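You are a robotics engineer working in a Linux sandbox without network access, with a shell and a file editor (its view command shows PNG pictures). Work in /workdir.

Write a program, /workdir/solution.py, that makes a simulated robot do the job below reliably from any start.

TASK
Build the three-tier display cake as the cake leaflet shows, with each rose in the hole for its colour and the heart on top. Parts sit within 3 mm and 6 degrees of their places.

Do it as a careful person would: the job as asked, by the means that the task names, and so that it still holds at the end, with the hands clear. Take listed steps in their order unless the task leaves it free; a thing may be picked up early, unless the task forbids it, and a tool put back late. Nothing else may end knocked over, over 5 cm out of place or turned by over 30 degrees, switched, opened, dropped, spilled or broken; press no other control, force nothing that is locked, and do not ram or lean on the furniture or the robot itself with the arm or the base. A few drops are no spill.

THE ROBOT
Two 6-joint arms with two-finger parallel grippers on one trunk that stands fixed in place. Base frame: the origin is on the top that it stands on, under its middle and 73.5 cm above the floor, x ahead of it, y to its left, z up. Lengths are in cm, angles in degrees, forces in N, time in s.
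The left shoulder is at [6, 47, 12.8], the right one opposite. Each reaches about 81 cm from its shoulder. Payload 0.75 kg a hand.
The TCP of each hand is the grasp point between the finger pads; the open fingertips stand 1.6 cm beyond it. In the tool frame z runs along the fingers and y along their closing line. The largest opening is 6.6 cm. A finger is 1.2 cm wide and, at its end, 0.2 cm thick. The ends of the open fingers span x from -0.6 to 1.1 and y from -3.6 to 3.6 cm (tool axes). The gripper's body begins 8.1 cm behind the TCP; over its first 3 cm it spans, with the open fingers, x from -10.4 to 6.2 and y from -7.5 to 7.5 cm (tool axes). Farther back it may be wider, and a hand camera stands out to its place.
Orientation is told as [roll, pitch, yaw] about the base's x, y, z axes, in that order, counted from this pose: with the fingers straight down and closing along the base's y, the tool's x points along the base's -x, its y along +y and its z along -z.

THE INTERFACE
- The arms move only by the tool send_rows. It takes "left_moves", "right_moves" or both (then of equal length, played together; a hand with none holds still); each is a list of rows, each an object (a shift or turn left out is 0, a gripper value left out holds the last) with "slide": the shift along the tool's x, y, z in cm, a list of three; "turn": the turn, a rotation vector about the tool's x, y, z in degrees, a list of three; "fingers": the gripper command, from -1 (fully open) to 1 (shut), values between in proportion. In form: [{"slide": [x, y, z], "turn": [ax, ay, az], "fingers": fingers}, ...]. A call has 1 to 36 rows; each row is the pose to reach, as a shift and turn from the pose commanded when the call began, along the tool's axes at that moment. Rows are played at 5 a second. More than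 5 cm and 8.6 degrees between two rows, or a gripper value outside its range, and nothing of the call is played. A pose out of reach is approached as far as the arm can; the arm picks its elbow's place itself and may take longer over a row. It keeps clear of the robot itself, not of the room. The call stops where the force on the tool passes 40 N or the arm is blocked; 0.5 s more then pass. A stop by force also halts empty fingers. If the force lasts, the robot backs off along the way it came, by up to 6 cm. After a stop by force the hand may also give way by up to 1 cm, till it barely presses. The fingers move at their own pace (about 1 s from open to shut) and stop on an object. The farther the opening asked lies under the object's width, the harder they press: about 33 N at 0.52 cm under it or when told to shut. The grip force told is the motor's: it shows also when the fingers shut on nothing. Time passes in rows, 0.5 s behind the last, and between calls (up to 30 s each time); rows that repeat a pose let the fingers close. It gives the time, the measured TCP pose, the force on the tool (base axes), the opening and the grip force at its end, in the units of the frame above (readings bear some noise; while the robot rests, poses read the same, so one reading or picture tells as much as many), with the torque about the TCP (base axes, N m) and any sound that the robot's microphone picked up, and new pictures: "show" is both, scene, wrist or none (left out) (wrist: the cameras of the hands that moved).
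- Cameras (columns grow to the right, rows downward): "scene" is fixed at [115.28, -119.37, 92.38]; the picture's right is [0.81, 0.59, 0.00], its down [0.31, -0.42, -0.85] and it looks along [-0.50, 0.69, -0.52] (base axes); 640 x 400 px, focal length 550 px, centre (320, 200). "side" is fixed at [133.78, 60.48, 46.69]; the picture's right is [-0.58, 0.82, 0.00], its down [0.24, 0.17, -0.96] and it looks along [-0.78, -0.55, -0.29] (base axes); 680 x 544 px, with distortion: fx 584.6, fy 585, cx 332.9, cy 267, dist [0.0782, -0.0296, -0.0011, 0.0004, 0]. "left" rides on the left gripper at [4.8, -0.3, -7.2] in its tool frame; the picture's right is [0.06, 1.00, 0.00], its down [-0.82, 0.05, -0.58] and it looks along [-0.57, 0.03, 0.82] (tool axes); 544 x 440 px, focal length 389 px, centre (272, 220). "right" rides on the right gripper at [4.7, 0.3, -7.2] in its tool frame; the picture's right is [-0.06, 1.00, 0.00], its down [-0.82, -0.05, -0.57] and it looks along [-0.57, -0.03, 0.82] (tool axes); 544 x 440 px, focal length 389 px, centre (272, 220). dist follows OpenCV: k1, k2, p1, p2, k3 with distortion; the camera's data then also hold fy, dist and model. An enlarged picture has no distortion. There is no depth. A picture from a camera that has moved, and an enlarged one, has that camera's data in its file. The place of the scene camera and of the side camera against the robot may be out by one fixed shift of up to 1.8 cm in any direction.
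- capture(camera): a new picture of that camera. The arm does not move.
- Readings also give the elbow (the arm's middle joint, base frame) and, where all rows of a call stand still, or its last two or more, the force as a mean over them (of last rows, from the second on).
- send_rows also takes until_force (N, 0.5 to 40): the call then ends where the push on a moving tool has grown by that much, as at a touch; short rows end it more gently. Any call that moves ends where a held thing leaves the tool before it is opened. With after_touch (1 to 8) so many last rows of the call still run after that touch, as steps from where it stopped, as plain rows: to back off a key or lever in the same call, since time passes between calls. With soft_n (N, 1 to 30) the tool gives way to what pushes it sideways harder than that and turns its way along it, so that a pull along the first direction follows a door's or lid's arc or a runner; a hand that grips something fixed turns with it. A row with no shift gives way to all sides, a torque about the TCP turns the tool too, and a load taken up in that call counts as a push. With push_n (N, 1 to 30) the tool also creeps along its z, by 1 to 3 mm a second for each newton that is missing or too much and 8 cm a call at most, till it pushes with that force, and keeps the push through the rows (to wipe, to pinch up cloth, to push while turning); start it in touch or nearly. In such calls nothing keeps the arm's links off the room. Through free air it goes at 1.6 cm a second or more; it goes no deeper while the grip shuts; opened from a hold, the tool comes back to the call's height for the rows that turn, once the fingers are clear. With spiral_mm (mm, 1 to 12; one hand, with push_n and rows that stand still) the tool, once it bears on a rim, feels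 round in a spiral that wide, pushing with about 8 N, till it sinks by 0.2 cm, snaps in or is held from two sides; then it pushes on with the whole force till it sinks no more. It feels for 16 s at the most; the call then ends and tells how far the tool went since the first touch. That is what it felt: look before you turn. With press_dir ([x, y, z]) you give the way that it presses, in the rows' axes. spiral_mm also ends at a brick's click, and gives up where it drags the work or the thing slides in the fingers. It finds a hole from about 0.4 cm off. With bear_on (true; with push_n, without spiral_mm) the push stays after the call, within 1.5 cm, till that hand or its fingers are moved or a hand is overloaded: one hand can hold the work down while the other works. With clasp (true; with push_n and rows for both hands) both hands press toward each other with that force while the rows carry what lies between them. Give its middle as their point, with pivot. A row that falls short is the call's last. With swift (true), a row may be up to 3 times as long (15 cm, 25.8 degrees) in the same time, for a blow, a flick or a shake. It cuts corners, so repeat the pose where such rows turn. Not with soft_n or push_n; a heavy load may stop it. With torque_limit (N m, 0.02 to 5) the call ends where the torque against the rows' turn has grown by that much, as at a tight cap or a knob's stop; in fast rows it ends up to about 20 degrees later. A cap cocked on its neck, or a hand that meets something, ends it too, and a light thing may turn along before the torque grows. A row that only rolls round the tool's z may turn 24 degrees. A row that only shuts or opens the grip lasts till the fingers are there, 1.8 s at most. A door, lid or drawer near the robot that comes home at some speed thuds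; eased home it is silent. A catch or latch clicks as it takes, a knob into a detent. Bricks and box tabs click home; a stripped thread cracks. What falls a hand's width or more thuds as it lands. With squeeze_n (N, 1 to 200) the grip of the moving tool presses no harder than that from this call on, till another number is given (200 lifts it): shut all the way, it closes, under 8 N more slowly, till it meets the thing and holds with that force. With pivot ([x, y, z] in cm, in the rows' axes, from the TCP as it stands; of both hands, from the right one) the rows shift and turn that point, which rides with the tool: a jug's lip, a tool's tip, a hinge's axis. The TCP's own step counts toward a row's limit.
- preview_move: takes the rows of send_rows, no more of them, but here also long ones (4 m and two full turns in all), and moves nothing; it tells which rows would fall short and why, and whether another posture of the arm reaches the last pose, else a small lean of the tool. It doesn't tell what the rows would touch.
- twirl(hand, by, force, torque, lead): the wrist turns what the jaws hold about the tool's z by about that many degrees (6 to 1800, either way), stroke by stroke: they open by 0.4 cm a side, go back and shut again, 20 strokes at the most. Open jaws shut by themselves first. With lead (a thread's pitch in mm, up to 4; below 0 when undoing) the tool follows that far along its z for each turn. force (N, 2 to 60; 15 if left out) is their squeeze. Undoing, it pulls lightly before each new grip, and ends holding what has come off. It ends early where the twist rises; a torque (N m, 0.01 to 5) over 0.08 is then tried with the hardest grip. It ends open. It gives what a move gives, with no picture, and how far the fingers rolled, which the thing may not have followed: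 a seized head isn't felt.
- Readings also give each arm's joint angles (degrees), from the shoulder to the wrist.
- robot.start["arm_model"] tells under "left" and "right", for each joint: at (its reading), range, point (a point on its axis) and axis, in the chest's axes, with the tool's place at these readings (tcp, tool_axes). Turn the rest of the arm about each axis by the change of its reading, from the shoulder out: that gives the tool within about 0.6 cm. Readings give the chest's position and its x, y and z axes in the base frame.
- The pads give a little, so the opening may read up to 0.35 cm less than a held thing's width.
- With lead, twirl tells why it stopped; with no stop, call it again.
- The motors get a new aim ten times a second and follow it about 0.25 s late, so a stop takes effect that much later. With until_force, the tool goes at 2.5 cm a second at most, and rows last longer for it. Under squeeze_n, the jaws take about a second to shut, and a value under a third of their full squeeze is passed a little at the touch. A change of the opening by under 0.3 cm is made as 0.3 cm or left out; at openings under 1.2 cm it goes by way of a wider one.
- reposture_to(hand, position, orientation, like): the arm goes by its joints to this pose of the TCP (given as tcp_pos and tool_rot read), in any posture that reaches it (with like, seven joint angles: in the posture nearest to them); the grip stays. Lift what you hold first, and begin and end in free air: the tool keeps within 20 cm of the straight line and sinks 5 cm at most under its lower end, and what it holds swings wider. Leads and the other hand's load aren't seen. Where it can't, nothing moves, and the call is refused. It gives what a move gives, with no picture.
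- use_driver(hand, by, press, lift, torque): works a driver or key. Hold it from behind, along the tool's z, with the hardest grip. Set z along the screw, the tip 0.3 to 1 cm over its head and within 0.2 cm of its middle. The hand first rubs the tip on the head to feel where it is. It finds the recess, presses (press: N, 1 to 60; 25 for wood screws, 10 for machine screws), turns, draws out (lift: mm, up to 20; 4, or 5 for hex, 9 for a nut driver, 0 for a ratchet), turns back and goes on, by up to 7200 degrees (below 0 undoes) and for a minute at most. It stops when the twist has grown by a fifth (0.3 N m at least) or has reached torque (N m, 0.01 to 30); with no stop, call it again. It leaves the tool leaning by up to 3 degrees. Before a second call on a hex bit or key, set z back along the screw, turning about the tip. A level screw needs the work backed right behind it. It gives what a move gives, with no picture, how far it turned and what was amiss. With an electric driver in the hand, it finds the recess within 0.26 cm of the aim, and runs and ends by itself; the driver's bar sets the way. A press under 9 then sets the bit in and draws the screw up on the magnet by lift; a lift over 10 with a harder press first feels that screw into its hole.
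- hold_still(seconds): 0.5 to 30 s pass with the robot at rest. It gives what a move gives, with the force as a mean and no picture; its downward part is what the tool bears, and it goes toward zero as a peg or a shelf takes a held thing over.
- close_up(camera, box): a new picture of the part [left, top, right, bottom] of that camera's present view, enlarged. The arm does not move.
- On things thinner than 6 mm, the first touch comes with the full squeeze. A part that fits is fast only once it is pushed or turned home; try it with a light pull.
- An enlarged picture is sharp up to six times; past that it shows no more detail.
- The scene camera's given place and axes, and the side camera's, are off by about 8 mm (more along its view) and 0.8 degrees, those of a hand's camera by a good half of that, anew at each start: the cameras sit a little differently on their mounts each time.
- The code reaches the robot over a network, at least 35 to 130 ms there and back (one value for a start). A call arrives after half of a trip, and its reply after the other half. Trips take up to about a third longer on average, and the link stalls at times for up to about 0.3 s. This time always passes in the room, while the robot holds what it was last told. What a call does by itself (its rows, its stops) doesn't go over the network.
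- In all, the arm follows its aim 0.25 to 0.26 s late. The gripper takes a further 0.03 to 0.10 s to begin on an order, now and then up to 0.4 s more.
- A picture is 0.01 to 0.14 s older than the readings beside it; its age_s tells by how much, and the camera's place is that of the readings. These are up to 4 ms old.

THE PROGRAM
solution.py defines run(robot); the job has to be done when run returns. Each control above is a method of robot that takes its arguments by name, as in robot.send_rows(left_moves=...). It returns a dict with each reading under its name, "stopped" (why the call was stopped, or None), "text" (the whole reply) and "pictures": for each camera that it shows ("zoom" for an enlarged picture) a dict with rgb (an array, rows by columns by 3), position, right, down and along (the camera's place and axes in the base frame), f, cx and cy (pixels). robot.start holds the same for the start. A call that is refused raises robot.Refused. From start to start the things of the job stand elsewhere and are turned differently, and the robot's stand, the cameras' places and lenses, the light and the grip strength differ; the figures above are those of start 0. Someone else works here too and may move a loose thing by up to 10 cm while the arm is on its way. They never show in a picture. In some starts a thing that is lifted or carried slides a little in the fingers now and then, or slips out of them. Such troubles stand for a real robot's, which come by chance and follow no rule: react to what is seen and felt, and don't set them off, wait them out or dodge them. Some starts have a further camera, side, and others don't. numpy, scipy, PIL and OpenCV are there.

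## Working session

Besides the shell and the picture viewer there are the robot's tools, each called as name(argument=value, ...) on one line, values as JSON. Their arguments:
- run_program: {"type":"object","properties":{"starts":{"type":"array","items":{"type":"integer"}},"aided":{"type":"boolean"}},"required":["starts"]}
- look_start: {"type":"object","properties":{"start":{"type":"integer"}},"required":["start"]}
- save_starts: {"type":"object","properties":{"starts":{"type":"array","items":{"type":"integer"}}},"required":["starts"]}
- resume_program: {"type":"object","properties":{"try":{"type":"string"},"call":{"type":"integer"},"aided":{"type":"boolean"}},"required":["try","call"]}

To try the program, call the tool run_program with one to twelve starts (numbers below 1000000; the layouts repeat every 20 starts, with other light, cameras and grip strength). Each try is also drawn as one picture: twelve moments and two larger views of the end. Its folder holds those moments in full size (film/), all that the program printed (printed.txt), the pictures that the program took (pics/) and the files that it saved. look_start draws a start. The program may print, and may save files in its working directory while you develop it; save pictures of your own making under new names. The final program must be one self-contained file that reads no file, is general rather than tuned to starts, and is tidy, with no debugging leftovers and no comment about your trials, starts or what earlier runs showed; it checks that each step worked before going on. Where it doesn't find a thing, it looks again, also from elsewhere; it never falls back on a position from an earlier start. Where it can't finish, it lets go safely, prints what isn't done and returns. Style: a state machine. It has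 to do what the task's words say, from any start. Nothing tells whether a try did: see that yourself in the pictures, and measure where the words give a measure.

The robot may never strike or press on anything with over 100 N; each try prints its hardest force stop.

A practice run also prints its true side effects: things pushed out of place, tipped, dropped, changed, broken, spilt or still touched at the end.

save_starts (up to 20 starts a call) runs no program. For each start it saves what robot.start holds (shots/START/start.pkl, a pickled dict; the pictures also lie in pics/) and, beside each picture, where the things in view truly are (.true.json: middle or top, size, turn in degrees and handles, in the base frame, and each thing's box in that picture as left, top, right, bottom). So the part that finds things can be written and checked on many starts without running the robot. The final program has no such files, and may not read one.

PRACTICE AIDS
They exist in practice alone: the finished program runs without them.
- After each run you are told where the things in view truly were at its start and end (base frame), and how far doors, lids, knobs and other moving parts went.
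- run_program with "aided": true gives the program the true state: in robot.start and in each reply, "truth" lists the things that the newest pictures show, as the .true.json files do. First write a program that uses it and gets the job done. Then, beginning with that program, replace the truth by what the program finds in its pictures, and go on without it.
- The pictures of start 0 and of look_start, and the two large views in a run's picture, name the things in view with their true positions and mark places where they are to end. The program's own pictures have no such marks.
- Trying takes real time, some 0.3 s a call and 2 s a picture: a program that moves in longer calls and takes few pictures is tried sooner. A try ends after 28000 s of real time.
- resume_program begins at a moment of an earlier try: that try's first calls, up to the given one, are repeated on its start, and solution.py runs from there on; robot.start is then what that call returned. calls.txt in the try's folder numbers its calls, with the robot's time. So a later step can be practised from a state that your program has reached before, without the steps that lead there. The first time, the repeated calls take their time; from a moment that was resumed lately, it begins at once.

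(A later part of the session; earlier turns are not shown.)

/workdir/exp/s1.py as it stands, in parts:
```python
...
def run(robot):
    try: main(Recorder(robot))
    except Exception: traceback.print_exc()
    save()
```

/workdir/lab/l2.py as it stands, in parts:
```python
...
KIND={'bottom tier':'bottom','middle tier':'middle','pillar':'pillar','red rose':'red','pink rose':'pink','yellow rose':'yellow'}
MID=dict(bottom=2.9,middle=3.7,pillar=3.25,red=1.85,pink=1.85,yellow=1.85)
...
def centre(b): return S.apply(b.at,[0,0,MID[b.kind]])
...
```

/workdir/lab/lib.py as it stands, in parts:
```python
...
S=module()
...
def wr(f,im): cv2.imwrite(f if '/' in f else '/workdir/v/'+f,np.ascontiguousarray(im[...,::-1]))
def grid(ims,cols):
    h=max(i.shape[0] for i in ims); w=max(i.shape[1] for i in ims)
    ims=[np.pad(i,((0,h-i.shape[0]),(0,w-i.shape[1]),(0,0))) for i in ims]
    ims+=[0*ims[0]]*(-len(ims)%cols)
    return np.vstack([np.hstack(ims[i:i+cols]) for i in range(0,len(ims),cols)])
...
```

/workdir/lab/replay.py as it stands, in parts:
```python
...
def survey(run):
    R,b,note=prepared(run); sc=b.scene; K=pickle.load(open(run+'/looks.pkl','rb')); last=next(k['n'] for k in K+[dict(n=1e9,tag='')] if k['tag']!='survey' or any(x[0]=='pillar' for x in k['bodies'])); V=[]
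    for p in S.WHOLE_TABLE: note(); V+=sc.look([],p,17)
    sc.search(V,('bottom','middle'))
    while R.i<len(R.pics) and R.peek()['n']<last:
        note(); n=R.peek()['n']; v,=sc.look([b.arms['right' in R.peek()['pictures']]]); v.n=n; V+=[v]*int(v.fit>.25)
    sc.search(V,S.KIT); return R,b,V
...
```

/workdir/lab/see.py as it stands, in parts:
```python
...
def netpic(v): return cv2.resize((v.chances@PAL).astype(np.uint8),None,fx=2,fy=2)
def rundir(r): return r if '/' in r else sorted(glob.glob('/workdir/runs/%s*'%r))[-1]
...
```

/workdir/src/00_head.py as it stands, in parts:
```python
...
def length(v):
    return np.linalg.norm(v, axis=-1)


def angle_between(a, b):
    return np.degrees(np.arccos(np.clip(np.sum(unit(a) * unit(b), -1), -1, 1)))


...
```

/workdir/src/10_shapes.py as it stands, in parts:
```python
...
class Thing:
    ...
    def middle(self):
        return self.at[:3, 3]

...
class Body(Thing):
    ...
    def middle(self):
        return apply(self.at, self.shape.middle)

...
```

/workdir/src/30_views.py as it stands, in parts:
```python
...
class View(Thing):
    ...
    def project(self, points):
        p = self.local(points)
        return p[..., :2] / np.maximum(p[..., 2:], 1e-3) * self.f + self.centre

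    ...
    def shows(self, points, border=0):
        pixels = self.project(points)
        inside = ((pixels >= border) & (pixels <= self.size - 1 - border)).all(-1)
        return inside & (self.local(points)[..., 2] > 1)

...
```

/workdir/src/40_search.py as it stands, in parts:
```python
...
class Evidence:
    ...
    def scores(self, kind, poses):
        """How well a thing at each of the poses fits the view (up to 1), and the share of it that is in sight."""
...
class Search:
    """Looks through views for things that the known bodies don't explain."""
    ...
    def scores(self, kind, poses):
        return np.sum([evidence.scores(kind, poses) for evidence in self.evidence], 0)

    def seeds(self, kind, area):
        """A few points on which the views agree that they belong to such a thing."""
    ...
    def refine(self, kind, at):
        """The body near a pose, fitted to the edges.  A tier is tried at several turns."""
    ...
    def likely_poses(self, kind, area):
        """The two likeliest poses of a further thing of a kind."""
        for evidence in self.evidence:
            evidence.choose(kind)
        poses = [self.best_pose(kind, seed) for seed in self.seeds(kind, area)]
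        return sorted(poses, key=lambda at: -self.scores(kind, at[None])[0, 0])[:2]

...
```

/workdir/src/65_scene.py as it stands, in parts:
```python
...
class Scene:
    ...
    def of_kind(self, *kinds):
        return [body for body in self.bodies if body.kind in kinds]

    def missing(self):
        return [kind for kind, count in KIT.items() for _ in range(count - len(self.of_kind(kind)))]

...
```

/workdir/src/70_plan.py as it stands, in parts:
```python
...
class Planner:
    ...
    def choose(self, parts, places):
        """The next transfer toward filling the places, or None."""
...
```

```bash
cd /workdir && cat src/80_build.py; cat exp/dev.py; cat lab/replay.py
```

```text
# ---------------------------------------------------------------------------------------------- the state machine

SIDES = {"left": 1, "right": -1}
SQUEEZE = {"pillar": 12, "heart": 10, "middle": 30, "top": 25, **dict.fromkeys(ROSES, 6)}
SURVEY_POINTS = [(40, 34, 2), (56, 36, 2), (60, 20, 2), (62, 4, 2), (46, 20, 2), (36, 16, 2)]  # on the left; mirrored on the right
ROUGH_AIM, FINE_AIM = spread(0.25, 3), spread([0.06, 0.06, 0.15], [1.5, 1.5, 3])
GRASP_AIM, TIER_AIM = spread([0.1, 0.1, 0.12], 2), spread([0.08, 0.08, 0.15], [0.7, 0.7, 1])


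class Builder:
    """Builds the cake.  Each state is a method that does one thing, checks it, and returns the next state."""

    def __init__(self, robot):
        self.robot = robot
        self.arms = [Arm(robot, side) for side in SIDES]
        self.scene = Scene(robot, self.arms)
        self.transfer = self.arm = self.part = self.place = self.target = None
        self.watchers, self.foreseen, self.skipped, self.visits = [], set(), set(), collections.Counter()

    def run(self, state):
        while state:
            self.visits[state.__name__] += 1
            try:
                state = state()
            except (Interrupted, self.robot.Refused) as trouble:
                print(f"In state {state.__name__}: {trouble}")
                state = None if state == self.finish else self.recover if self.visits["recover"] < 32 else self.finish

    # ------------------------------------------------------------------------------------------ what the states share

    def other(self, arm):
        return self.arms[1 - self.arms.index(arm)]

    def obstacles(self, without=None):
        return [body for body in self.scene.bodies + self.scene.strayed if without not in body.chain()] + [Table]

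    def planner(self):
        return Planner(self.arms, self.scene.board, self.obstacles())

    def go(self, arm, q, extra=()):
        path = arm.route(q, self.obstacles() + self.other(arm).bodies() + list(extra))
        if path is None:
            raise Interrupted(f"the {arm.side} arm finds no free way")
        arm.follow(path, 0.6 if arm.held else 1)

    def park(self, arm, extra=()):
        side = SIDES[arm.side]
        q = arm.joints_for(pose([34, 54 * side, 28], tool_rot(10 * side, 0)))
        if np.abs(q - arm.q).max() > 5:
            self.go(arm, q, extra)

    def aim_camera(self, arm, point, away, elevations, subject=None, extra=()):
        """Brings a hand's camera to where it sees a point, from another side than the scene camera; tells whether it did."""
        other, point = self.other(arm).bodies(), np.asarray(point, float)
        bodies, screens = self.obstacles() + other + list(extra), self.obstacles(subject) + other
        for q in viewpoints(arm, point, away, elevations, self.scene.camera.eye, bodies, screens)[:4]:
            if path := arm.route(q, bodies):
                arm.opening_asked = FULL_OPENING
                arm.follow(path)
                return True
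        return False

    def cake(self):
        """The tiers that are in the cake, by their kinds."""
        return {tier.kind: tier for tier in self.scene.of_kind(*TIER_TOP) if tier.kind == "bottom" or tier.seat}

    def open_places(self, step):
        tier, filled = self.cake().get(step[0]), {body.seat for body in self.scene.bodies}
        return [place for kind in step[1] if tier for place in places_on(tier, kind) if place not in filled]

    def steps_left(self):
        """The leaflet's steps from the first one that isn't done."""
        for index, step in enumerate(LEAFLET_STEPS):
            if step[0] not in self.cake() or set(self.open_places(step)) - self.skipped:
                return LEAFLET_STEPS[index:]
        return []

    def take_stock(self):
        """Notes which parts sit in their places now."""
        for part in self.scene.of_kind(*SUNK):
            if part.seat and not part.seat.holds(part):
                part.leave_seat()
        for step in LEAFLET_STEPS:
            for place in self.open_places(step):
                for part in self.scene.bodies:
                    if not part.bearer and place.holds(part):
                        part.seat = place
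                        part.ride_on(place.bearer)
                        break

    def goal(self, rise):
        """The tool's pose at which the held part is so far above its target."""
        return raised(self.target.at, rise * UP) @ inverse(self.part.offset)

    def examine(self, part):
        """Looks at a part from where the hand is, and tries whether another pose fits it better."""
        views = self.scene.look(self.watchers, part.middle, 4 + part.radius)
        if part in self.scene.bodies and part.kind in SMALL_PARTS:
            self.scene.refit(part, views)

    def look_at_work(self, in_touch=False):
        """Looks at the held part and its place; tells whether both are still there."""
        self.scene.look(self.watchers, self.part.at[:3, 3], 4 + self.part.radius, in_touch)
        return self.arm.held is not None and self.place.bearer in self.scene.bodies

    # ------------------------------------------------------------------------------------------ the states

    def prepare(self):
        """Takes the arms aside, measures where their cameras sit, and finds the board."""
        for arm in self.arms:
            side = SIDES[arm.side]
            arm.take_known_aim(arm.joints_for(pose([38, 42 * side, 30], tool_rot(-10 * side, 0))))
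            views = []
            for opening in (0.8, 2.4, 4.2):
                arm.set_fingers(opening)
                views.append((View(arm.picture()), [Body(kind, at) for kind, at in arm.fingers()]))
            arm.mount = fit_mount(arm.mount, views[::-1])
            self.park(arm)
        return self.survey if any(self.scene.find_board() for _ in range(2)) else self.finish

    def survey(self):
        """Looks for missing things: where they were lost, or else over the whole table."""
        scene, clutter = self.scene, [Body("clutter", pose())]
        near, scene.lost_at = scene.lost_at[:3], []
        views = [view for point in near or WHOLE_TABLE for view in scene.look([], point, 17)]
        scene.search(views, ("bottom", "middle"))
        for arm in self.arms:
            side = SIDES[arm.side]
            points = [p for p in near for _ in range(2) if p[1] * side > -8] if near else np.multiply(SURVEY_POINTS, [1, side, 1])
            if len(points) and not arm.held and scene.missing():
                self.park(self.other(arm), clutter)
                for point in points:
                    if self.aim_camera(arm, point, 27, (45, 85), extra=clutter):
                        views += [view for view in scene.look([arm]) if view.fit > 0.25]
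        scene.search(views, KIT)
        print("Not found:", ", ".join(NAMES[kind] for kind in scene.missing()) or "nothing")
        return self.choose

    def choose(self):
        """Decides what to do next."""
        scene, holding = self.scene, self.arm and self.arm.held
        self.take_stock()
        if self.visits["approach"] > 70 or self.visits["recover"] > 25:
            return self.lower if holding else self.finish
        if "bottom" in scene.missing() and self.may_retry("bottom tier", 4):
            return self.survey
        if holding:
            return self.carry
        if scene.lost_at:
            return self.survey
        if "bottom" in scene.missing():
            return self.finish
        if not (steps := self.steps_left()):
            return self.verify
        places = [place for place in self.open_places(steps[0]) if place not in self.skipped]
        parts = [part for part in scene.of_kind(*{place.kind for place in places}) if not part.seat]
        planner, transfer = self.planner(), None
        if len(steps) not in self.foreseen:
            transfer = planner.foresee(steps, self.cake())
            self.foreseen |= set() if transfer and self.may_retry("fetch", 8) else {len(steps)}
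        transfer = transfer or planner.choose(parts, places)
        if transfer:
            self.transfer, self.arm, self.part, self.place = transfer, transfer.arm, transfer.part, transfer.place
            print(f"The {self.arm.side} arm takes a {NAMES[self.part.kind]} to {'the cake' if self.place.final else 'a better spot'}.")
            return self.approach
        if self.may_retry(len(steps), 2):
            return self.survey
        if places[0].kind not in ROSES:
            return self.finish
        self.skipped |= set(places)
        return self.choose

    def may_retry(self, what, times):
        self.visits[what] += 1
        return self.visits[what] <= times

    def approach(self):
        """Brings the open hand before the part and checks that the part is still there."""
        arm, part, self.watchers = self.arm, self.part, [self.arm]
        self.park(self.other(arm))
        expected = part.at @ self.transfer.tool
        arm.opening_asked = widest_opening(expected, self.transfer.width, self.obstacles(part))
        self.go(arm, arm.nearest_joints(raised(expected, STAND_OFF * way_out(arm, expected, self.obstacles()))))
        self.examine(part)
        moved = gap(expected, part.at @ self.transfer.tool, part.middle)
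        return self.take if part in self.scene.bodies and length(moved[:3]) < 0.7 and length(moved[3:]) < 12 else self.choose

    def take(self):
        """Puts the fingers about the part, shuts them, and checks the opening."""
        arm, part = self.arm, self.part
        for _ in range(3):
            self.transfer = self.planner().amended(self.transfer, arm.hand.at)
            if self.transfer.safety <= 0:
                part.failures[arm.side] += 1
                return self.withdraw
            tool, width = self.transfer.tool, self.transfer.width
            goal = part.at @ tool
            arm.opening_asked = widest_opening(goal, width, self.obstacles(part))
            arm.settle(raised(goal, 2 * way_out(arm, goal, self.obstacles())), PAD, ROUGH_AIM)
            self.scene.look([arm], part.middle)
            if part not in self.scene.bodies:
                return self.withdraw
            moved = gap(goal, part.at @ tool, apply(goal, PAD))
            if length(moved[:3]) < 0.3 and length(moved[3:]) < 4:
                break
        arm.follow([arm.nearest_joints(raised(goal, moved[:3]))], 0.3)
        arm.settle(raised(goal, moved[:3]), PAD, GRASP_AIM, 4)
        arm.set_fingers(0, squeeze_n=SQUEEZE[part.kind])
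        part.ride_on(arm.hand)
        part.offset = nudged(inverse(tool), gap(inverse(tool), part.offset, PAD) * [1, 0, 1, 0, 1, 0], PAD)  # the pads set it square
        arm.held = part
        if -0.9 < arm.opening - width < 0.5 + 0.5 * (width < 1):
            return self.lift
        print(f"The fingers stopped at {arm.opening:.2f} cm, not at about {width} cm.")
        part.failures[arm.side] += 1
        return self.release

    def lift(self):
        """Lifts the part, and sees how it lies in the fingers."""
        arm, part = self.arm, self.part
        goal = raised(arm.hand.at, 4 * UP)
        arm.slide(4 * UP, 0.25, in_touch=True)
        arm.settle(goal, PAD, spread(0.6, 5), 3)
        self.scene.look([arm], part.middle)
        part.failures[arm.side] += not arm.held
        return self.choose

    def carry(self):
        """Brings the held part over a place that the arm can put it in as it holds it."""
        arm, part, steps = self.arm, self.part, self.steps_left()
        places = [place for place in self.open_places(steps[0]) if place.kind == part.kind] if steps else []
        places = [self.place] * (self.place in places or not self.place.final) + places
        rests = resting_places(part, self.scene.board, self.obstacles(part))
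        if not self.may_retry(("carry", self.visits["approach"]), 4 if self.place.final else 2):
            places = []
        self.target = self.planner().set_down(arm, itertools.chain(places, rests))
        if self.target is None or not self.may_retry(("rest", self.visits["approach"]), 10):
            return self.lower
        part.failures[arm.side] += self.place.final and not self.target.bearer.final
        if self.target.bearer.key != self.place.key or self.watchers == [arm]:
            self.watchers = [arm]
            self.park(self.other(arm))
        self.place = self.target.bearer
        self.go(arm, arm.nearest_joints(self.goal(self.place.sunk + 1.8)))
        return self.watch

    def watch(self):
        """Looks at the part over its place.  Where that is hard to see, or has gone wrong, the other hand looks too."""
        arm, part, place = self.arm, self.part, self.place
        if self.watchers == [arm] and place.sunk and (part.kind in SYMMETRY or part.failures[place.key] > 1):
            away, elevations = (19, (-5, 15)) if arm.is_laden() else (17, (10, 50))
            if self.aim_camera(self.other(arm), place.middle + place.sunk * UP, away, elevations, part):
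                self.watchers.append(self.other(arm))
        return self.align if self.look_at_work() else self.choose

    def align(self):
        """Brings the part's lower end just over its hole, till pictures show it to be there."""
        arm, rise = self.arm, self.place.sunk - self.target.offset[2, 3] + 0.35
        tolerance = TIER_AIM if arm.is_laden() else FINE_AIM if self.place.sunk else ROUGH_AIM
        for _ in range(4):
            if length(gap(arm.hand.at, self.goal(rise))[:2]) > 1.5:
                return self.carry
            arm.settle(self.goal(rise), self.part.offset[:3, 3], tolerance)
            if not self.look_at_work():
                return self.choose
            if arm.fine_step(self.goal(rise), self.part.offset[:3, 3], tolerance)[1] < 1.8:
                break
        return self.insert

    def insert(self):
        """Lowers the part into its place, and checks that it goes in."""
        arm, part, place = self.arm, self.part, self.place
        for rise in sorted({max(place.sunk - 0.8 - self.target.offset[2, 3], 0), 0}, reverse=True):
            arm.press(self.goal(rise), part.offset[:3, 3], TIER_AIM if arm.is_laden() else FINE_AIM, 2 if rise else 3)
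            if not self.look_at_work(in_touch=True):
                return self.choose
            off = gap(raised(self.target.at, rise * UP), part.at)
            if place.sunk and (off[2] > 0.45 or length(off[:2]) > 0.3):
                print(f"The {NAMES[part.kind]} doesn't go in.")
                part.failures[place.key] += 1
                arm.slide((place.sunk + 0.5) * UP, 0.25, in_touch=True)
                return self.carry
        return self.release

    def lower(self):
        """Lowers a part for which there is no place, till it touches what is under it."""
        arm, part = self.arm, self.part
        drops = np.arange(0, 40, 0.2)
        tools = np.array([raised(arm.hand.at, -drop * UP) for drop in drops])
        gaps = arm.gaps(arm.nearest_joints(tools), self.obstacles(), 1)
        arm.slide(-drops[np.argmax(gaps < 0.2)] * UP, 0.25, in_touch=True)
        part.failures[arm.side] += 1
        self.target = None
        return self.release

    def release(self):
        """Opens the fingers as far as there is room."""
        arm, part = self.arm, self.part
        part.ride_on(None)
        arm.held = None
        if self.target and self.target.offset[2, 3] and length(part.at[:3, 3] - self.target.middle) < 1:
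            part.at = raised(part.at, -self.target.offset[2, 3] * UP)
        arm.set_fingers(widest_opening(arm.hand.at, max(arm.opening, self.transfer.width), self.obstacles(part)))
        return self.withdraw

    def withdraw(self):
        """Takes the open hand away, and sees where the part has come to rest."""
        arm, part, scene = self.arm, self.part, self.scene
        arm.slide(STAND_OFF * way_out(arm, arm.hand.at, self.obstacles()), 0.25, in_touch=True)
        if part in scene.bodies:
            part.doubt = spread(0.2, 5)
            self.examine(part)
            self.take_stock()
            if self.place.final:
                print(f"The {NAMES[part.kind]} {'sits' if part.seat else 'does not sit'} in its place.")
                part.failures[arm.side] += not part.seat
        self.target = None
        return self.choose

    def recover(self):
        """After a move that ended early: gets the arms free, and sees what is still in the hand."""
        for arm in self.arms:
            if arm.held and arm.is_shut():
                self.scene.lose(arm.held)
            if not arm.held:
                arm.opening_asked = max(arm.opening, 1)
            if arm.gaps(arm.q[None], self.obstacles(), 4)[0] < 3:
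                arm.extra_sag = np.zeros(6)
                arm.slide(5 * (UP if arm.held else way_out(arm, arm.hand.at, self.obstacles())), 0.4, in_touch=True)
            if not arm.aim_known:
                arm.take_known_aim(arm.nearest_joints(arm.hand.at, 30) - arm.sag(arm.q))
        if self.arm:
            self.part.failures[self.arm.side] += 1
            self.scene.look([self.arm], self.part.middle, 12)
        return self.choose

    def verify(self):
        """Looks at the finished cake from both sides."""
        bottom = self.cake()["bottom"]
        for arm in self.arms:
            self.park(self.other(arm))
            if self.aim_camera(arm, bottom.middle + 9 * UP, 28, (10, 45), bottom):
                self.scene.look([arm], bottom.middle + 12 * UP, 16)
        self.take_stock()
        return self.choose if self.steps_left() and self.may_retry("repair", 3) else self.finish

    def finish(self):
        """Tells what isn't done, and takes the hands away."""
        left = collections.Counter(KIT) - collections.Counter(body.kind for body in self.scene.bodies if body.seat or body.kind == "bottom")
        print("Not in place: " + ", ".join(f"{count} x {NAMES[kind]}" for kind, count in left.items()) if left else "The cake is built.")
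        for arm in self.arms:
            self.park(arm)


def run(robot):
    builder = Builder(robot)
    builder.run(builder.prepare)

# ======================= development hook (not part of the final program)
import pickle, time, traceback, glob, os, sys
np.set_printoptions(precision=2,suppress=True,linewidth=220)
LOG=[]; LOOKS=[]; STATES=[]; DEV=dict(n=0,t=0,truth=None)
class Recorder:
    def __init__(s,robot): s.robot=robot; s.start=robot.start; s.Refused=robot.Refused; s.keep('start',{},robot.start)
    def keep(s,name,k,r):
        d={a:b for a,b in r.items() if a not in('pictures','text','arm_model')}
        d['pictures']={c:{a:b for a,b in p.items() if a!='rgb'} for c,p in r.get('pictures',{}).items()}
        d.update(call=name,args=k,n=DEV['n'],cpu=time.process_time(),wall=time.time()); LOG.append(d); DEV['t']=r.get('time_s',DEV['t'])
        for p in r.get('pictures',{}).values(): p['n']=DEV['n']
        if r.get('pictures') and r.get('truth'): DEV['truth']=r['truth']
        if r.get('stopped'): print('   STOP',DEV['n'],r['stopped'])
        if 'sound' in r: print('   SOUND',DEV['n'],r['sound'])
    def __getattr__(s,name):
        def f(**k):
            DEV['n']+=1; r=getattr(s.robot,name)(**k); s.keep(name,k,r); return r
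        return f
_vinit=View.__init__
def vinit(s,picture,*a,**k): _vinit(s,picture,*a,**k); s.n=picture.get('n')
View.__init__=vinit
TK={'bottom tier':'bottom','middle tier':'middle','top tier':'top','pillar':'pillar','red rose':'red','pink rose':'pink','yellow rose':'yellow'}
def snapshot(scene,views,tag):
    for v in views:
        LOOKS.append(dict(n=v.n,tag=tag,at=v.at,f=v.f,centre=v.centre,cam=v.arm.side if v.arm else 'zoom',fit=getattr(v,'fit',None),riders=v.riders,
            clouds=[np.column_stack([c.centres,c.radii]) for c in v.obstacles if c.kind=='arm'],fingers=[(b.kind,b.at) for b in v.obstacles if b.kind!='arm'],
            bodies=[(b.kind,b.at,id(b),'seat' if b.seat else 'held' if b.bearer else '') for b in scene.bodies],missing=scene.missing(),truth=DEV['truth']))
_look=Scene.look
def look(s,arms,*a,**k):
    b=DEV['b']; p=b.part; at0=p.at if p else None; off0=p.offset if p else None; h0=[x.calibration.links(x.q)[2] for x in arms]
    V=_look(s,arms,*a,**k); snapshot(s,V,DEV['state']); txt='   look %s'%[v.n for v in V]
    for x,v,h in zip(arms,V,h0): g=gap(h,x.hand.at); txt+=' %s fit %.2f hand %.2f/%.1f'%(x.side[0],v.fit,length(g[:3]),length(g[3:]))
    if p in s.bodies and DEV['state'] not in('survey','verify'):
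        ag=agreement([o.seek(3) for o in outlines_of(V,[p],s.bodies)]); g=gap(at0,p.at); txt+=' | part a %.2f d%s %.0f'%(ag,g[:3],length(g[3:]))
        if b.target and b.arm.held: txt+=' | to target %s tilt %.1f'%(p.at[:3,3]-b.target.middle,angle_between(p.axis,b.target.at[:3,2]))+(' yaw %.1f'%gap(b.target.at,p.at)[5] if p.kind in SYMMETRY else '')
        elif DEV['state']=='withdraw' and b.place: txt+=' | to place %s tilt %.1f'%(p.at[:3,3]-b.place.middle,angle_between(p.axis,b.place.at[:3,2]))
        if b.arm.held and DEV['state']=='lift': g=gap(inverse(b.transfer.tool),p.offset,PAD); txt+=' | in hand %s w %.2f'%(g,b.arm.opening)
    print(txt); return V
Scene.look=look
_refit=Scene.refit
def refit(s,body,views,*a):
    at=body.at; t=time.process_time(); f0=s.fit_of([body],views)[0]; _refit(s,body,views,*a); g=gap(at,body.at,body.middle)
    if length(g)>1e-6:
        print('   REFIT',body.kind,'d %.2f %.0f fit %.2f -> %.2f cpu %.1f'%(length(g[:3]),length(g[3:]),f0,s.fit_of([body],views)[0],time.process_time()-t),[v.n for v in views])
        if DEV['state'] in('approach','withdraw') and LOOKS and LOOKS[-1]['n']==views[-1].n: del LOOKS[-len(views):]; snapshot(s,views,DEV['state'])
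Scene.refit=refit
if LIMIT.get('noroses'): LEAFLET_STEPS[:]=[s for s in LEAFLET_STEPS if s[1][0] not in ROSES]
MOVES=[]; _follow=Arm.follow
def follow(a,path,pace=1.,in_touch=False):
    q0=a.q.copy(); _follow(a,path,pace,in_touch); g=gap(a.tool_at(path[-1]),a.hand.at)
    MOVES.append(dict(n=DEV['n'],side=a.side,q0=q0,end=np.array(path[-1]),q=a.q.copy(),aim=a.aim.copy(),extra=a.extra_sag.copy(),held=a.held and a.held.kind,state=DEV['state'],off=g))
    if length(g[:3])>.8: print('   MISSED',DEV['n'],g,'q',a.q,'err',a.q-path[-1],'extra',a.extra_sag)
Arm.follow=follow
def dump(b):
    r=b.robot.hold_still(seconds=.5)
    STATES.append(dict(n=DEV['n'],key=(r['time_s'],tuple(r['left_tcp_pos']),tuple(r['right_tcp_pos'])),pics={c:dict(p,rgb=np.zeros(p['rgb'].shape[:2]+(1,),bool)[...,:0]) for c,p in b.robot.start['pictures'].items()},
        arms=[dict(values=a.calibration.values,doubt=a.calibration.doubt,sightings=dict(a.calibration.sightings),attrs={k:getattr(a,k) for k in('mount','aim','aim_known','extra_sag','opening_asked')}) for a in b.arms],
        camera=(b.scene.camera.at,b.scene.camera.doubt),bodies=[(x.kind,x.at,x.doubt) for x in b.scene.bodies],foreseen=set(b.foreseen)))
    return DEV['n']
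def restore(robot):
    r=robot.start; key=(r['time_s'],tuple(r['left_tcp_pos']),tuple(r['right_tcp_pos'])); best=(1e9,None)
    for f in glob.glob('/workdir/runs/*/states.pkl'):
        for s in pickle.load(open(f,'rb')):
            d=abs(s['key'][0]-key[0])*.01+length(np.subtract(s['key'][1],key[1]))+length(np.subtract(s['key'][2],key[2]))
            if d<best[0]: best=d,s,f
    s=best[1]; print('resumed from',best[2],s['n'],round(best[0],2)); robot.start=dict(r,pictures=s['pics']); b=Builder(robot); DEV['n']=0
    for a,d in zip(b.arms,s['arms']):
        a.calibration.take(d['values']); a.calibration.doubt=d['doubt']; a.calibration.sightings=d['sightings']; a.__dict__.update(d['attrs']); a.note(r)
    b.scene.camera.at,b.scene.camera.doubt=s['camera']; b.scene.bodies=[Body(*x) for x in s['bodies']]; b.scene.board=b.scene.bodies[0]; b.foreseen=s['foreseen']
    return b
def save():
    for name,x in(('log',LOG),('looks',LOOKS),('states',STATES),('moves',MOVES)): pickle.dump(x,open(name+'.pkl','wb'))
class Enough(BaseException): pass
def wrap_state(name):
    f=getattr(Builder,name)
    @functools.wraps(f)
    def g(b):
        DEV['state']=name; extra=''
        if time.time()-LOG[0]['wall']>LIMIT['wall']: print('WALL LIMIT'); raise Enough
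        if name=='choose' and not any(a.held for a in b.arms) and not b.scene.lost_at:
            extra=' RESUME %d'%dump(b)
            if sum(bool(x.seat) for x in b.scene.bodies)>=LIMIT['seated'] or b.visits['approach']>=LIMIT['transfers']: raise Enough
        if name=='approach':
            T=b.part.at@b.transfer.tool; extra=' %s %s axis %s tool z %s y %s -> %s safety %.2f w %.1f'%(b.part.kind,b.part.middle,b.part.axis,T[:3,2],T[:3,1],b.place.middle,b.transfer.safety,b.transfer.width)
        print('[%d t%d cpu%d] %s%s'%(DEV['n'],DEV['t'],time.process_time(),name,extra),flush=True); return f(b)
    setattr(Builder,name,g)
for name,f in list(Builder.__dict__.items()):
    if name in STATE_NAMES: wrap_state(name)
def run(robot):
    robot=Recorder(robot); out=sys.stdout; sys.stdout=open('trace.txt','w',buffering=1)
    try:
        if robot.start['time_s']>1: b=DEV['b']=restore(robot); b.run(b.choose)
        else: b=DEV['b']=Builder(robot); b.run(b.prepare)
    except Enough: pass
    except Exception: traceback.print_exc(file=sys.stdout); traceback.print_exc(file=out)
    save(); sys.stdout.close(); sys.stdout=out
    import resource
    print('seated',sum(bool(x.seat) for x in b.scene.bodies),'visits',{k:b.visits[k] for k in('survey','approach','recover')},'calls',DEV['n'],'cpu',round(time.process_time()),'MB',resource.getrusage(0).ru_maxrss//1024)
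"""replays prepare + first survey of runs with the present code: replay.py run ..."""
from l2 import *
import time,io,contextlib
class Replay:
    Refused=KeyError
    def __init__(s,run):
        s.run=run; s.L=pickle.load(open(run+'/log.pkl','rb')); s.F=files(run); s.pics=[d for d in s.L if d['n']>0 and d['pictures']]; s.i=0
        s.start=dict(s.L[0],pictures={c:dict(p,rgb=np.zeros((400,640,3) if c=='scene' else (440,544,3),np.uint8)) for c,p in s.L[0]['pictures'].items()})
    def peek(s): return s.pics[s.i]
    def capture(s,**k):
        d=s.pics[s.i]; s.i+=1; (c,p),=d['pictures'].items(); return dict(d,pictures={c:dict(p,rgb=cv2.imread(s.F[d['n']])[...,::-1].copy())})
    close_up=capture
def prepared(run):
    R=Replay(run); b=S.Builder(R)
    def note():
        for a in b.arms: a.note([d for d in R.L if d['n']<=R.peek()['n'] and 'left_tcp_pos' in d][-1])
    for arm in b.arms:
        V=[]
        for _ in range(3): note(); V.append((S.View(arm.picture()),[S.Body(k,at) for k,at in arm.fingers()]))
        arm.mount=S.fit_mount(arm.mount,V[::-1])
    note(); b.scene.find_board(); return R,b,note
def survey(run):
    R,b,note=prepared(run); sc=b.scene; K=pickle.load(open(run+'/looks.pkl','rb')); last=next(k['n'] for k in K+[dict(n=1e9,tag='')] if k['tag']!='survey' or any(x[0]=='pillar' for x in k['bodies'])); V=[]
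    for p in S.WHOLE_TABLE: note(); V+=sc.look([],p,17)
    sc.search(V,('bottom','middle'))
    while R.i<len(R.pics) and R.peek()['n']<last:
        note(); n=R.peek()['n']; v,=sc.look([b.arms['right' in R.peek()['pictures']]]); v.n=n; V+=[v]*int(v.fit>.25)
    sc.search(V,S.KIT); return R,b,V
def judge(R,b):
    T=[d['truth'] for d in R.L[:25] if d.get('truth')]; T=max(T,key=len); sc=b.scene; bot=sc.of_kind('bottom')[0]; G=centre(bot)-T[0]['centre']; G[2]=0; out=[]; errs=[]
    for kind in MID:
        ts=[t for t in T if KIND[t['name']]==kind]; bs=sc.of_kind(kind)
        for t in ts:
            d=[S.length(centre(x)-G-t['centre']) for x in bs]
            if not d or min(d)>1.5: out.append('MISS %s %s tilt %s'%(kind,t['centre'],t['tilt'])); continue
            x=bs[np.argmin(d)]; dt=abs(S.angle_between(x.axis,S.UP)-t['tilt']); errs.append(min(d))
            if min(d)>.4 or dt>12: out.append('%s off %.1f tilt %.0f/%s'%(kind,min(d),S.angle_between(x.axis,S.UP),t['tilt']))
    return 'err %.2f'%np.median(errs),sc.missing(),out
if __name__=='__main__':
    for r in sys.argv[1:]:
        for run in sorted(glob.glob('/workdir/runs/%s*'%r)):
            t=time.process_time(); R,b,V=survey(run); print(run[-12:],*judge(R,b),'t%d'%(time.process_time()-t),flush=True)
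```

```bash
cd /workdir && cat lab/l2.py | head -80; cat lab/see.py; cat lab/ed.py; ls runs | tail -20; ls data; du -sh runs data
```

```text
"""labels the pictures of state-machine runs: l2.py name run ...   (aided runs: the truth corrects beliefs)"""
from see import *
from label import render,ball_mask,Writer,blend
KIND={'bottom tier':'bottom','middle tier':'middle','pillar':'pillar','red rose':'red','pink rose':'pink','yellow rose':'yellow'}
MID=dict(bottom=2.9,middle=3.7,pillar=3.25,red=1.85,pink=1.85,yellow=1.85)
seek=S.Outline.seek
def use_raw(on): S.Outline.seek=raw_edges if on else seek
def centre(b): return S.apply(b.at,[0,0,MID[b.kind]])
def placed(b,c,axis): R=S.turn_onto(b.axis,axis)@b.at[:3,:3]; return S.pose(c-R[:,2]*MID[b.kind],R)
def with_tilt(axis,tilt,closing=None):
    """axes with the true tilt, nearest first"""
    A=S.heading(np.arange(0,360,2.))*np.sin(np.radians(tilt))+np.cos(np.radians(tilt))*S.UP
    return A[np.argmin(S.angle_between(A,axis))]
def raw_ag(V,b,B): return S.agreement([o.seek(3) for o in S.outlines_of(V,[b],B)])
def fill_in(run,K,F):
    """gives looks that lack the heart its likeliest pose"""
    has=[(k['n'],x) for k in K for x in k['bodies'] if x[0]=='heart']
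    if not has:
        V=[]
        for k in [k for k in K if k['tag']=='survey'][:32]:
            v,B=view_of(k,F[k['n']]); c=v.chances; l=render(v,B)[0][::2,::2]
            for a,b in((S.RED,S.HEART),(S.YELLOW,S.PIN)):
                m=cv2.dilate((l==a).astype(np.uint8),np.ones((7,7)))==0; c[m,b]+=c[m,a]; c[m,a]=0
            V.append(v)
        use_raw(0); s=S.Search(V,B); H=[s.refine('heart',at) for at in s.likely_poses('heart',S.SEARCH_AREA)]; use_raw(1)
        for h in H: h.doubt=S.spread(.3,8); S.adjust(V,[h],[h],(6,4,3),B); h.a=raw_ag(V,h,B)
        print('hearts',[(h.middle,h.axis,round(h.a,2)) for h in H])
        if H: has=[(0,('heart',max(H,key=lambda h:h.a).at,0,''))]
    for k in K:
        if has and not any(x[0]=='heart' for x in k['bodies']):
            later=[x for n,x in has if n>k['n']]; k['bodies']=k['bodies']+[later[0] if later else has[-1][1]]; k['guess']=1
def arm_like(rgb):
    R,G,B=np.moveaxis(cv2.GaussianBlur(rgb.astype(np.float32),(0,0),1.2),2,0)
    m=((R<135)&(R-G<.2*R+3)&(B<G+3)&(G<R+5)).astype(np.uint8)
    return cv2.erode(cv2.morphologyEx(cv2.morphologyEx(m,cv2.MORPH_CLOSE,np.ones((3,3))),cv2.MORPH_OPEN,np.ones((15,15))),np.ones((5,5)))>0
def process(run,Wt,ims,keep=1.):
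    F=files(run); K=pickle.load(open(run+'/looks.pkl','rb')); L={d['n']:d for d in pickle.load(open(run+'/log.pkl','rb'))}; rng=np.random.default_rng(0); use_raw(1)
    d=[(x[1][:3,3]-L[k['n']]['truth'][0]['centre'])[:2] for k in K for x in k['bodies'] if x[0]=='bottom' and L[k['n']].get('truth') and L[k['n']]['truth'][0]['name']=='bottom tier']
    G=np.r_[np.median(d[8:50],0),0]; groups=[]; first=next((k for k in K if any(x[0]=='pillar' for x in k['bodies'])),K[-1])
    for k in K:
        k['early']=k['n']<first['n']
        if k['early']: k['bodies']=first['bodies']
    fill_in(run,K,F)
    for k in K:
        if groups and k['n']==groups[-1][-1]['n']+1 and groups[-1][-1]['cam']!='zoom': groups[-1].append(k)
        else: groups.append([k])
    known={}; n=0; stats=[]; lastpose={}
    for g in groups:
        k=g[-1]
        if not any(x[0]=='pillar' for x in k['bodies']) or not k['early'] and not any(x[0]=='heart' and x[3] for x in k['bodies']) and rng.random()>keep*min(1,CAP.get(k['tag'],99)/sum(x[-1]['tag']==k['tag'] for x in groups)): continue
        V=[view_of(x,F[x['n']])[0] for x in g]; B=view_of(k,F[k['n']])[1]; T={}
        if ONLY and not any(v.shows(b.middle) and v.f/S.length(v.eye-b.middle)>7 for v in V for b in B if b.kind==ONLY): continue
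        for x in g:
            for t in L[x['n']].get('truth',[]): T[t['name'],tuple(t['centre'])]=t
        T=list(T.values()) if len(T)<=16 else L[k['n']]['truth']; masks=[]; unsure=[]
        for b in B: b.doubt=S.spread(.04,.8 if b.kind in S.SMALL_PARTS else .2); b.t=None
        for kind in MID:
            ts=[t for t in T if KIND[t['name']]==kind]; bs=[b for b in B if b.kind==kind]
            if not ts: continue
            C=np.array([t['centre'] for t in ts])+G; pair={}
            if bs:
                D=S.cdist(C,[centre(b) for b in bs]); pair={i:j for i,j in zip(*S.linear_sum_assignment(np.minimum(D,3))) if D[i,j]<2.5}
            for i,t in enumerate(ts):
                key=kind,tuple(t['centre']),t['tilt'],t['yaw']
                if i in pair: b=bs[pair[i]]
                else: b=S.Body(kind,S.pose(C[i])); b.state=''; b.doubt=S.spread(.04,.8); B.append(b)
                b.t=t; b.key=key; off=S.length(centre(b)-C[i]); dt=abs(S.angle_between(b.axis,S.UP)-t['tilt'])
                if kind in('bottom','middle'):
                    if off>.15 or dt>1.2 or abs(S.wrap(S.bearing(b.at[:3,0])-t['yaw']+90,120))>1.5:
                        b.at=S.pose(rot=S.spin(2,t['yaw']-90)) if t['tilt']<1 or i not in pair else S.pose(rot=S.spin(2,S.wrap(t['yaw']-90-S.bearing(b.at[:3,0]),120))@b.at[:3,:3])
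                        b.at=placed(b,C[i],with_tilt(b.axis,t['tilt'])); b.doubt=S.spread(.06,[.5+.3*t['tilt']]*2+[.5]); unsure+=[b]*(t['tilt']>3 and i not in pair)
                elif key in known: b.at=known[key]
                elif t['tilt'] in(0,180) or (i in pair and off<.6 and dt<(4 if t['tilt']<8 else 10) and b.state!='held'):
                    b.at=placed(b,C[i] if off>.09 else centre(b),with_tilt(b.axis,t['tilt']))
                elif any(v.may_show(b) and v.f/S.length(v.eye-C[i])>8 for v in V) or i not in pair:
                    A=S.heading(np.arange(0,360,3.))*np.sin(np.radians(t['tilt']))+np.cos(np.radians(t['tilt']))*S.UP
                    if b.state=='held' and i in pair:
                        y=V[0].at[:3,0]; m=np.abs(A@y); A=[with_tilt(b.axis,t['tilt'])]+list(A[(m<=np.roll(m,1))&(m<np.roll(m,-1))])
                        if t['tilt']<2: A=A[:1]
                    else: A=[with_tilt(b.axis,t['tilt'])]+list(A[::int(np.clip(900/max(min(t['tilt'],180-t['tilt']),1),10,60))])
# usage: see.py run n1 n2 ... [k=zoom] [cols=] [net=1] [raw=1]
from lib import *
def files(run):
    L=pickle.load(open(run+'/log.pkl','rb')); fs=[f for f in sorted(glob.glob(run+'/pics/*.png'),key=lambda f:int(os.path.basename(f).split('_')[0])) if not os.path.basename(f).startswith('000')]
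    ns=[(d['n'],c) for d in L if d['n']>0 for c in d['pictures']]
    fs=fs[len(fs)-len(ns):] if len(fs)>len(ns) else fs
    assert all(f.endswith(c+'.png') for f,(n,c) in zip(fs,ns)),(len(fs),len(ns))
    return {n:f for f,(n,c) in zip(fs,ns)}
def view_of(k,f):
    v=load(f); v.at=k['at']; v.riders=k['riders']; v.obstacles=[S.Cloud(c) for c in k['clouds']]+[S.Body(*x) for x in k['fingers']]
    B=[S.Body(x[0],x[1]) for x in k['bodies']]
    for b,x in zip(B,k['bodies']): b.key,b.state=x[2],x[3]
    return v,B
PAL=np.array([[60,60,60],[120,80,160],[150,150,90],[0,0,0],[255,255,255],[255,150,200],[200,200,100],[0,120,0],[0,255,0],[0,90,90],[150,0,0],[160,80,110],[140,140,0],[0,200,255],[0,100,255],[0,255,200],[255,0,0],[255,120,180],[255,255,0],[0,160,60],[255,0,255],[255,140,0],[40,40,140],[190,170,140]],np.uint8)
def netpic(v): return cv2.resize((v.chances@PAL).astype(np.uint8),None,fx=2,fy=2)
def rundir(r): return r if '/' in r else sorted(glob.glob('/workdir/runs/%s*'%r))[-1]
if __name__=='__main__':
    run=rundir(sys.argv[1]); o=dict(a.split('=') for a in sys.argv[2:] if '=' in a); F=files(run); K={k['n']:k for k in pickle.load(open(run+'/looks.pkl','rb'))}; ims=[]
    for n in [int(a) for a in sys.argv[2:] if '=' not in a]:
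        if n in K: v,B=view_of(K[n],F[n])
        else: v,B=load(F[n]),[]
        k=float(o.get('k',1)); crop=eval(o['crop']) if 'crop' in o else None
        if 'raw' in o: v.riders=[]; v.obstacles=[]; B=[]
        ims.append(overlay(v,B,k,crop,str(n),spacing=float(o.get('sp',4))))
        if 'net' in o:
            im=cv2.resize(netpic(v),None,fx=k,fy=k)
            if crop: im=im[int(crop[1]*k):int(crop[3]*k),int(crop[0]*k):int(crop[2]*k)]
            ims.append(im)
    wr('a.png',grid(ims,int(o.get('cols',2))))
def sub(f,*pairs):
    s=open(f).read()
    for a,b in zip(pairs[::2],pairs[1::2]):
        assert s.count(a)==1,(f,a,s.count(a)); s=s.replace(a,b)
    open(f,'w').write(s)
def between(f,a,b,new):
    s=open(f).read(); i=s.index(a); j=s.index(b,i) if b else len(s); open(f,'w').write(s[:i]+new+s[j:])
017_start24
017_start30
017_start32
017_start46
017_start47
018_start101
018_start103
018_start105
018_start108
018_start111
018_start113
018_start114
018_start115
019_start120
019_start121
019_start124
019_start126
019_start127
019_start130
019_start139
d18a_0.bin
d18a_0.idx
d18a_1.bin
d18a_1.idx
d18a_2.bin
d18a_2.idx
d18b_0.bin
d18b_0.idx
d18b_1.bin
d18b_1.idx
d18b_2.bin
d18b_2.idx
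d19a_0.bin
d19a_0.idx
d19a_1.bin
d19a_1.idx
d19a_2.bin
d19a_2.idx
d19a_3.bin
d19a_3.idx
d19b_0.bin
d19b_0.idx
d19b_1.bin
d19b_1.idx
d19b_2.bin
d19b_2.idx
d19h_0.bin
d19h_0.idx
2.1G	runs
374M	data
```

```bash
cd /workdir && cat > lab/miss.py <<'E'
from replay import *
def why(run):
    R,b,V=survey(run); sc=b.scene
    T=[d['truth'] for d in R.L[:25] if d.get('truth')]; T=max(T,key=len); bot=sc.of_kind('bottom')[0]; G=centre(bot)-T[0]['centre']; G[2]=0
    s=S.Search(V,sc.bodies); ims=[]
    print(run[-12:],'views',len(V),[round(getattr(v,'fit',0),2) for v in V],sc.missing())
    for kind in MID:
        for t in [t for t in T if KIND[t['name']]==kind]:
            d=[S.length(centre(x)-G-t['centre']) for x in sc.of_kind(kind)]
            if d and min(d)<1.5: continue
            c=np.array(t['centre'])+G
            for e in s.evidence: e.choose(kind)
            print(' MISS',kind,c,t['tilt'],'seeds',[x.round(1) for x in s.seeds(kind,S.SEARCH_AREA)])
            print('   have',[(x.middle.round(1),S.Search(V,set(sc.bodies)-{x})) [0] for x in sc.of_kind(kind)], 'heart',[x.middle.round(1) for x in sc.of_kind('heart')])
            P=s.likely_poses(kind,c+[[-2.5],[2.5]])
            for at in P:
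                x=s.refine(kind,at); print('   pose',(centre(x)-c).round(2),'tilt %.0f'%S.angle_between(x.axis,S.UP),'raw',s.scores(kind,at[None])[:,0].round(2),'ref',s.scores(kind,x.at[None])[:,0].round(2),[tuple(np.round(e.scores(kind,x.at[None]),1)[:,0]) for e in s.evidence if e.view.shows(c)])
            for v in V:
                if v.shows(c):
                    p=v.project(c); h=int(4*v.f/S.length(v.eye-c)); 
                    for im in (v.rgb,netpic(v)): ims.append(cv2.resize(cv2.getRectSubPix(np.ascontiguousarray(im),(2*h,2*h),tuple(map(float,p))),(120,120)))
    return ims
ims=[]
for r in sys.argv[1:]: ims+=why(rundir(r))
wr('a.png',grid(ims,12))
E
cd lab && sed -n 1,30p lib.py && python3 miss.py 019_start121 019_start124 019_start130 018_start108 2>&1 | sed 's/np.float[0-9]*//g; s/array//g'
```

```text
import os
os.environ.setdefault('OPENBLAS_NUM_THREADS','1')
import sys,types,glob,json,pickle,numpy as np,cv2
sys.path.insert(0,'/workdir/lab')
np.set_printoptions(linewidth=200,suppress=True,precision=2)
def module(pat='/workdir/src/*.py'):
    S=types.ModuleType('sol'); sys.modules['sol']=S
    for f in sorted(glob.glob(pat)): exec(compile(open(f).read(),f,'exec'),S.__dict__)
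    return S
S=module()
def load(f):
    j=json.load(open(f.replace('.png','.json'))); j['rgb']=cv2.imread(f)[...,::-1].copy(); v=S.View(j); v.name=f; v.told=v.at.copy(); v.j=j; return v
def wr(f,im): cv2.imwrite(f if '/' in f else '/workdir/v/'+f,np.ascontiguousarray(im[...,::-1]))
def grid(ims,cols):
    h=max(i.shape[0] for i in ims); w=max(i.shape[1] for i in ims)
    ims=[np.pad(i,((0,h-i.shape[0]),(0,w-i.shape[1]),(0,0))) for i in ims]
    ims+=[0*ims[0]]*(-len(ims)%cols)
    return np.vstack([np.hstack(ims[i:i+cols]) for i in range(0,len(ims),cols)])
def overlay(v,bodies,k=1,crop=None,text=None,spacing=2.5):
    im=cv2.resize(v.rgb,None,fx=k,fy=k,interpolation=cv2.INTER_CUBIC)
    pts=[o.found for o in S.outlines_of([v],bodies,bodies,spacing)]+[S.Outline(b,v,(),spacing).found for b in v.screens() if isinstance(b,S.Body)]
    for p in pts:
        for x,y in p: cv2.circle(im,(int((x+.5)*k*16-8),int((y+.5)*k*16-8)),12,(0,255,255),-1,cv2.LINE_AA,4)
    if crop is not None: x0,y0,x1,y1=[max(0,int(c*k)) for c in crop]; im=im[y0:y1,x0:x1].copy()
    cv2.putText(im,text or getattr(v,'name','')[-16:],(3,14),0,.5,(0,0,255),2)
    return im
def raw_edges(o,reach):
    v=o.view
    if not len(o.own): return o
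    px=v.project(S.apply(o.body.at,o.own))
019_start121 views 15 [0, 0, 0, (0.64), (0.61), (0.81), (0.68), (0.76), (0.71), (0.82), (0.8), (0.84), (0.74), (0.83), (0.78)] ['pillar', 'red']
 MISS pillar [ 29.  -25.7   1.4] 99 seeds [([ 30.5, -25.4,   1.9]), ([ 28.4, -26. ,   1.3]), ([ 26.3, -25.5,   0.5]), ([ 29. , -28.2,   0.3])]
   have [([ 53.4, -16.5,   4.5]), ([ 63.2, -15.5,   4.5]), ([ 41.7, -19.4,   4.5]), ([ 61. , -35.5,   4.5]), ([ 30.8, -30.3,   3.3])] heart [([50.5, 36.7,  1.7])]
   pose [-0.01  0.01 -0.05] tilt 100 raw [1.28 2.69] ref [0.98 2.73] [((0.7), (1.0)), ((-0.1), (0.6)), ((0.5), (0.9))]
   pose [-0.01  0.   -0.04] tilt 100 raw [1.24 2.68] ref [0.9  2.74] [((0.6), (1.0)), ((-0.2), (0.7)), ((0.6), (0.9))]
 MISS red [ 62.8 -49.6   1.1] 85 seeds [([ 63. , -48.8,   0.7]), ([ 63.3, -50. ,   0.9]), ([ 62.6, -48. ,   1.7]), ([ 62.2, -49.8,   1.6])]
   have [([56.4, -9.7,  3.1]), ([49.8, 12.4,  3. ])] heart [([50.5, 36.7,  1.7])]
   pose [ 0.04 -0.01  0.06] tilt 83 raw [2.38 2.7 ] ref [2.01 2.65] [((0.7), (1.0)), ((0.8), (0.9)), ((0.5), (0.7)), ((0.0), (0.0))]
   pose [-0.14  0.02  0.04] tilt 79 raw [2.37 2.68] ref [2.27 2.71] [((0.9), (1.0)), ((0.8), (0.9)), ((0.6), (0.8)), ((0.0), (0.0))]
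019_start124 views 15 [0, 0, 0, (0.68), (0.72), (0.77), (0.59), (0.6), (0.69), (0.71), (0.71), (0.77), (0.67), (0.75), (0.7)] ['red']
 MISS red [ 32.3  -31.16   1.8 ] 0 seeds [([ 31.8, -30. ,   0.4]), ([ 31.8, -31. ,   1.4]), ([ 32.8, -31.5,   2.1]), ([ 31.6, -31.6,   2.6])]
   have [([ 64. , -16.7,   3. ]), ([63.5, 20. ,  3. ])] heart [([66.9,  0.4,  3.2])]
   pose [-0.29  0.58 -0.01] tilt 37 raw [1.84 1.99] ref [1.56 1.99] [((0.8), (1.0)), ((0.0), (0.0)), ((0.8), (1.0))]
   pose [-0.23  0.52 -0.09] tilt 30 raw [1.83 2.  ] ref [1.71 1.99] [((0.8), (1.0)), ((0.0), (0.0)), ((0.9), (1.0))]
019_start130 views 14 [0, 0, 0, (0.67), (0.61), (0.68), (0.59), (0.7), (0.72), (0.76), (0.77), (0.63), (0.66), (0.61)] ['red', 'red']
 MISS red [ 65.27 -24.5    3.  ] 0 seeds [([ 64.4, -24.6,   3.4]), ([ 65.6, -24. ,   2.3]), ([ 65.8, -24.6,   3.4]), ([ 65.2, -25.5,   4.3])]
   have [([ 55.4, -33.3,   2.4])] heart [([67.5, 26.5,  1.6])]
   pose [-0.   -0.01  0.06] tilt 2 raw [2.76 3.16] ref [2.6 3.2] [((0.9), (1.0)), ((0.0), (0.2)), ((0.0), (0.0)), ((0.8), (1.0)), ((0.8), (1.0))]
   pose [ 0.   -0.    0.06] tilt 3 raw [2.76 3.19] ref [2.53 3.17] [((0.9), (1.0)), ((0.0), (0.2)), ((0.0), (0.0)), ((0.8), (1.0)), ((0.8), (1.0))]
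 MISS red [42.57 40.3   1.8 ] 0 seeds [([ 64.4, -24.6,   3.4]), ([ 65.6, -24.1,   2.8]), ([ 65.8, -24.9,   3.8]), ([ 64.9, -24.4,   4.7])]
   have [([ 55.4, -33.3,   2.4])] heart [([67.5, 26.5,  1.6])]
   pose [ 0.02  0.06 -0.  ] tilt 1 raw [1.68 2.13] ref [1.55 2.1 ] [((0.8), (0.9)), ((0.9), (1.0)), ((-0.1), (0.1)), ((-0.0), (0.1))]
   pose [-0.09  0.25 -0.04] tilt 13 raw [1.68 2.19] ref [1.6  2.12] [((0.8), (1.0)), ((0.9), (1.0)), ((-0.0), (0.1)), ((-0.0), (0.1))]
018_start108 views 15 [0, 0, 0, (0.67), (0.7), (0.76), (0.61), (0.76), (0.57), (0.74), (0.78), (0.82), (0.74), (0.66), (0.6)] ['pillar', 'pillar']
 MISS pillar [ 61.1  -39.54   4.5 ] 0 seeds [([ 32.9, -23.2,   3.1]), ([ 61.2, -39.6,   3.2]), ([ 60.5, -39.4,   7.2]), ([ 32.8, -23.3,   5.5])]
   have [([ 54.1, -22.2,   4.5]), ([ 41.4, -22.2,   4.1]), ([ 64.2, -21.7,   4.5]), ([ 37.3, -39. ,   4.4])] heart [([53.8, 13.5,  1.9])]
   pose [-0.03 -0.    0.03] tilt 0 raw [1.35 4.58] ref [1.02 4.66] [((0.1), (0.8)), ((-0.4), (1.0)), ((0.4), (1.0)), ((0.8), (1.0)), ((0.0), (0.0)), ((0.1), (0.8))]
   pose [-0.03 -0.    0.03] tilt 1 raw [1.26 4.64] ref [0.93 4.54] [((0.2), (0.7)), ((-0.5), (1.0)), ((0.3), (1.0)), ((0.8), (1.0)), ((0.0), (0.0)), ((0.1), (0.8))]
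 MISS pillar [ 32.6  -23.54   4.5 ] 0 seeds [([ 32.9, -23.2,   3.1]), ([ 61.1, -39.6,   3.2]), ([ 32.7, -23.3,   5.4]), ([ 60.4, -39.3,   7.2])]
   have [([ 54.1, -22.2,   4.5]), ([ 41.4, -22.2,   4.1]), ([ 64.2, -21.7,   4.5]), ([ 37.3, -39. ,   4.4])] heart [([53.8, 13.5,  1.9])]
   pose [-0.02  0.02 -0.03] tilt 0 raw [1.61 2.88] ref [1.01 3.38] [((0.7), (1.0)), ((0.1), (0.7)), ((0.3), (0.6))]
   pose [-0.02  0.01 -0.03] tilt 0 raw [1.59 3.41] ref [0.91 3.19] [((0.6), (1.0)), ((0.1), (0.7)), ((0.3), (0.6))]
```

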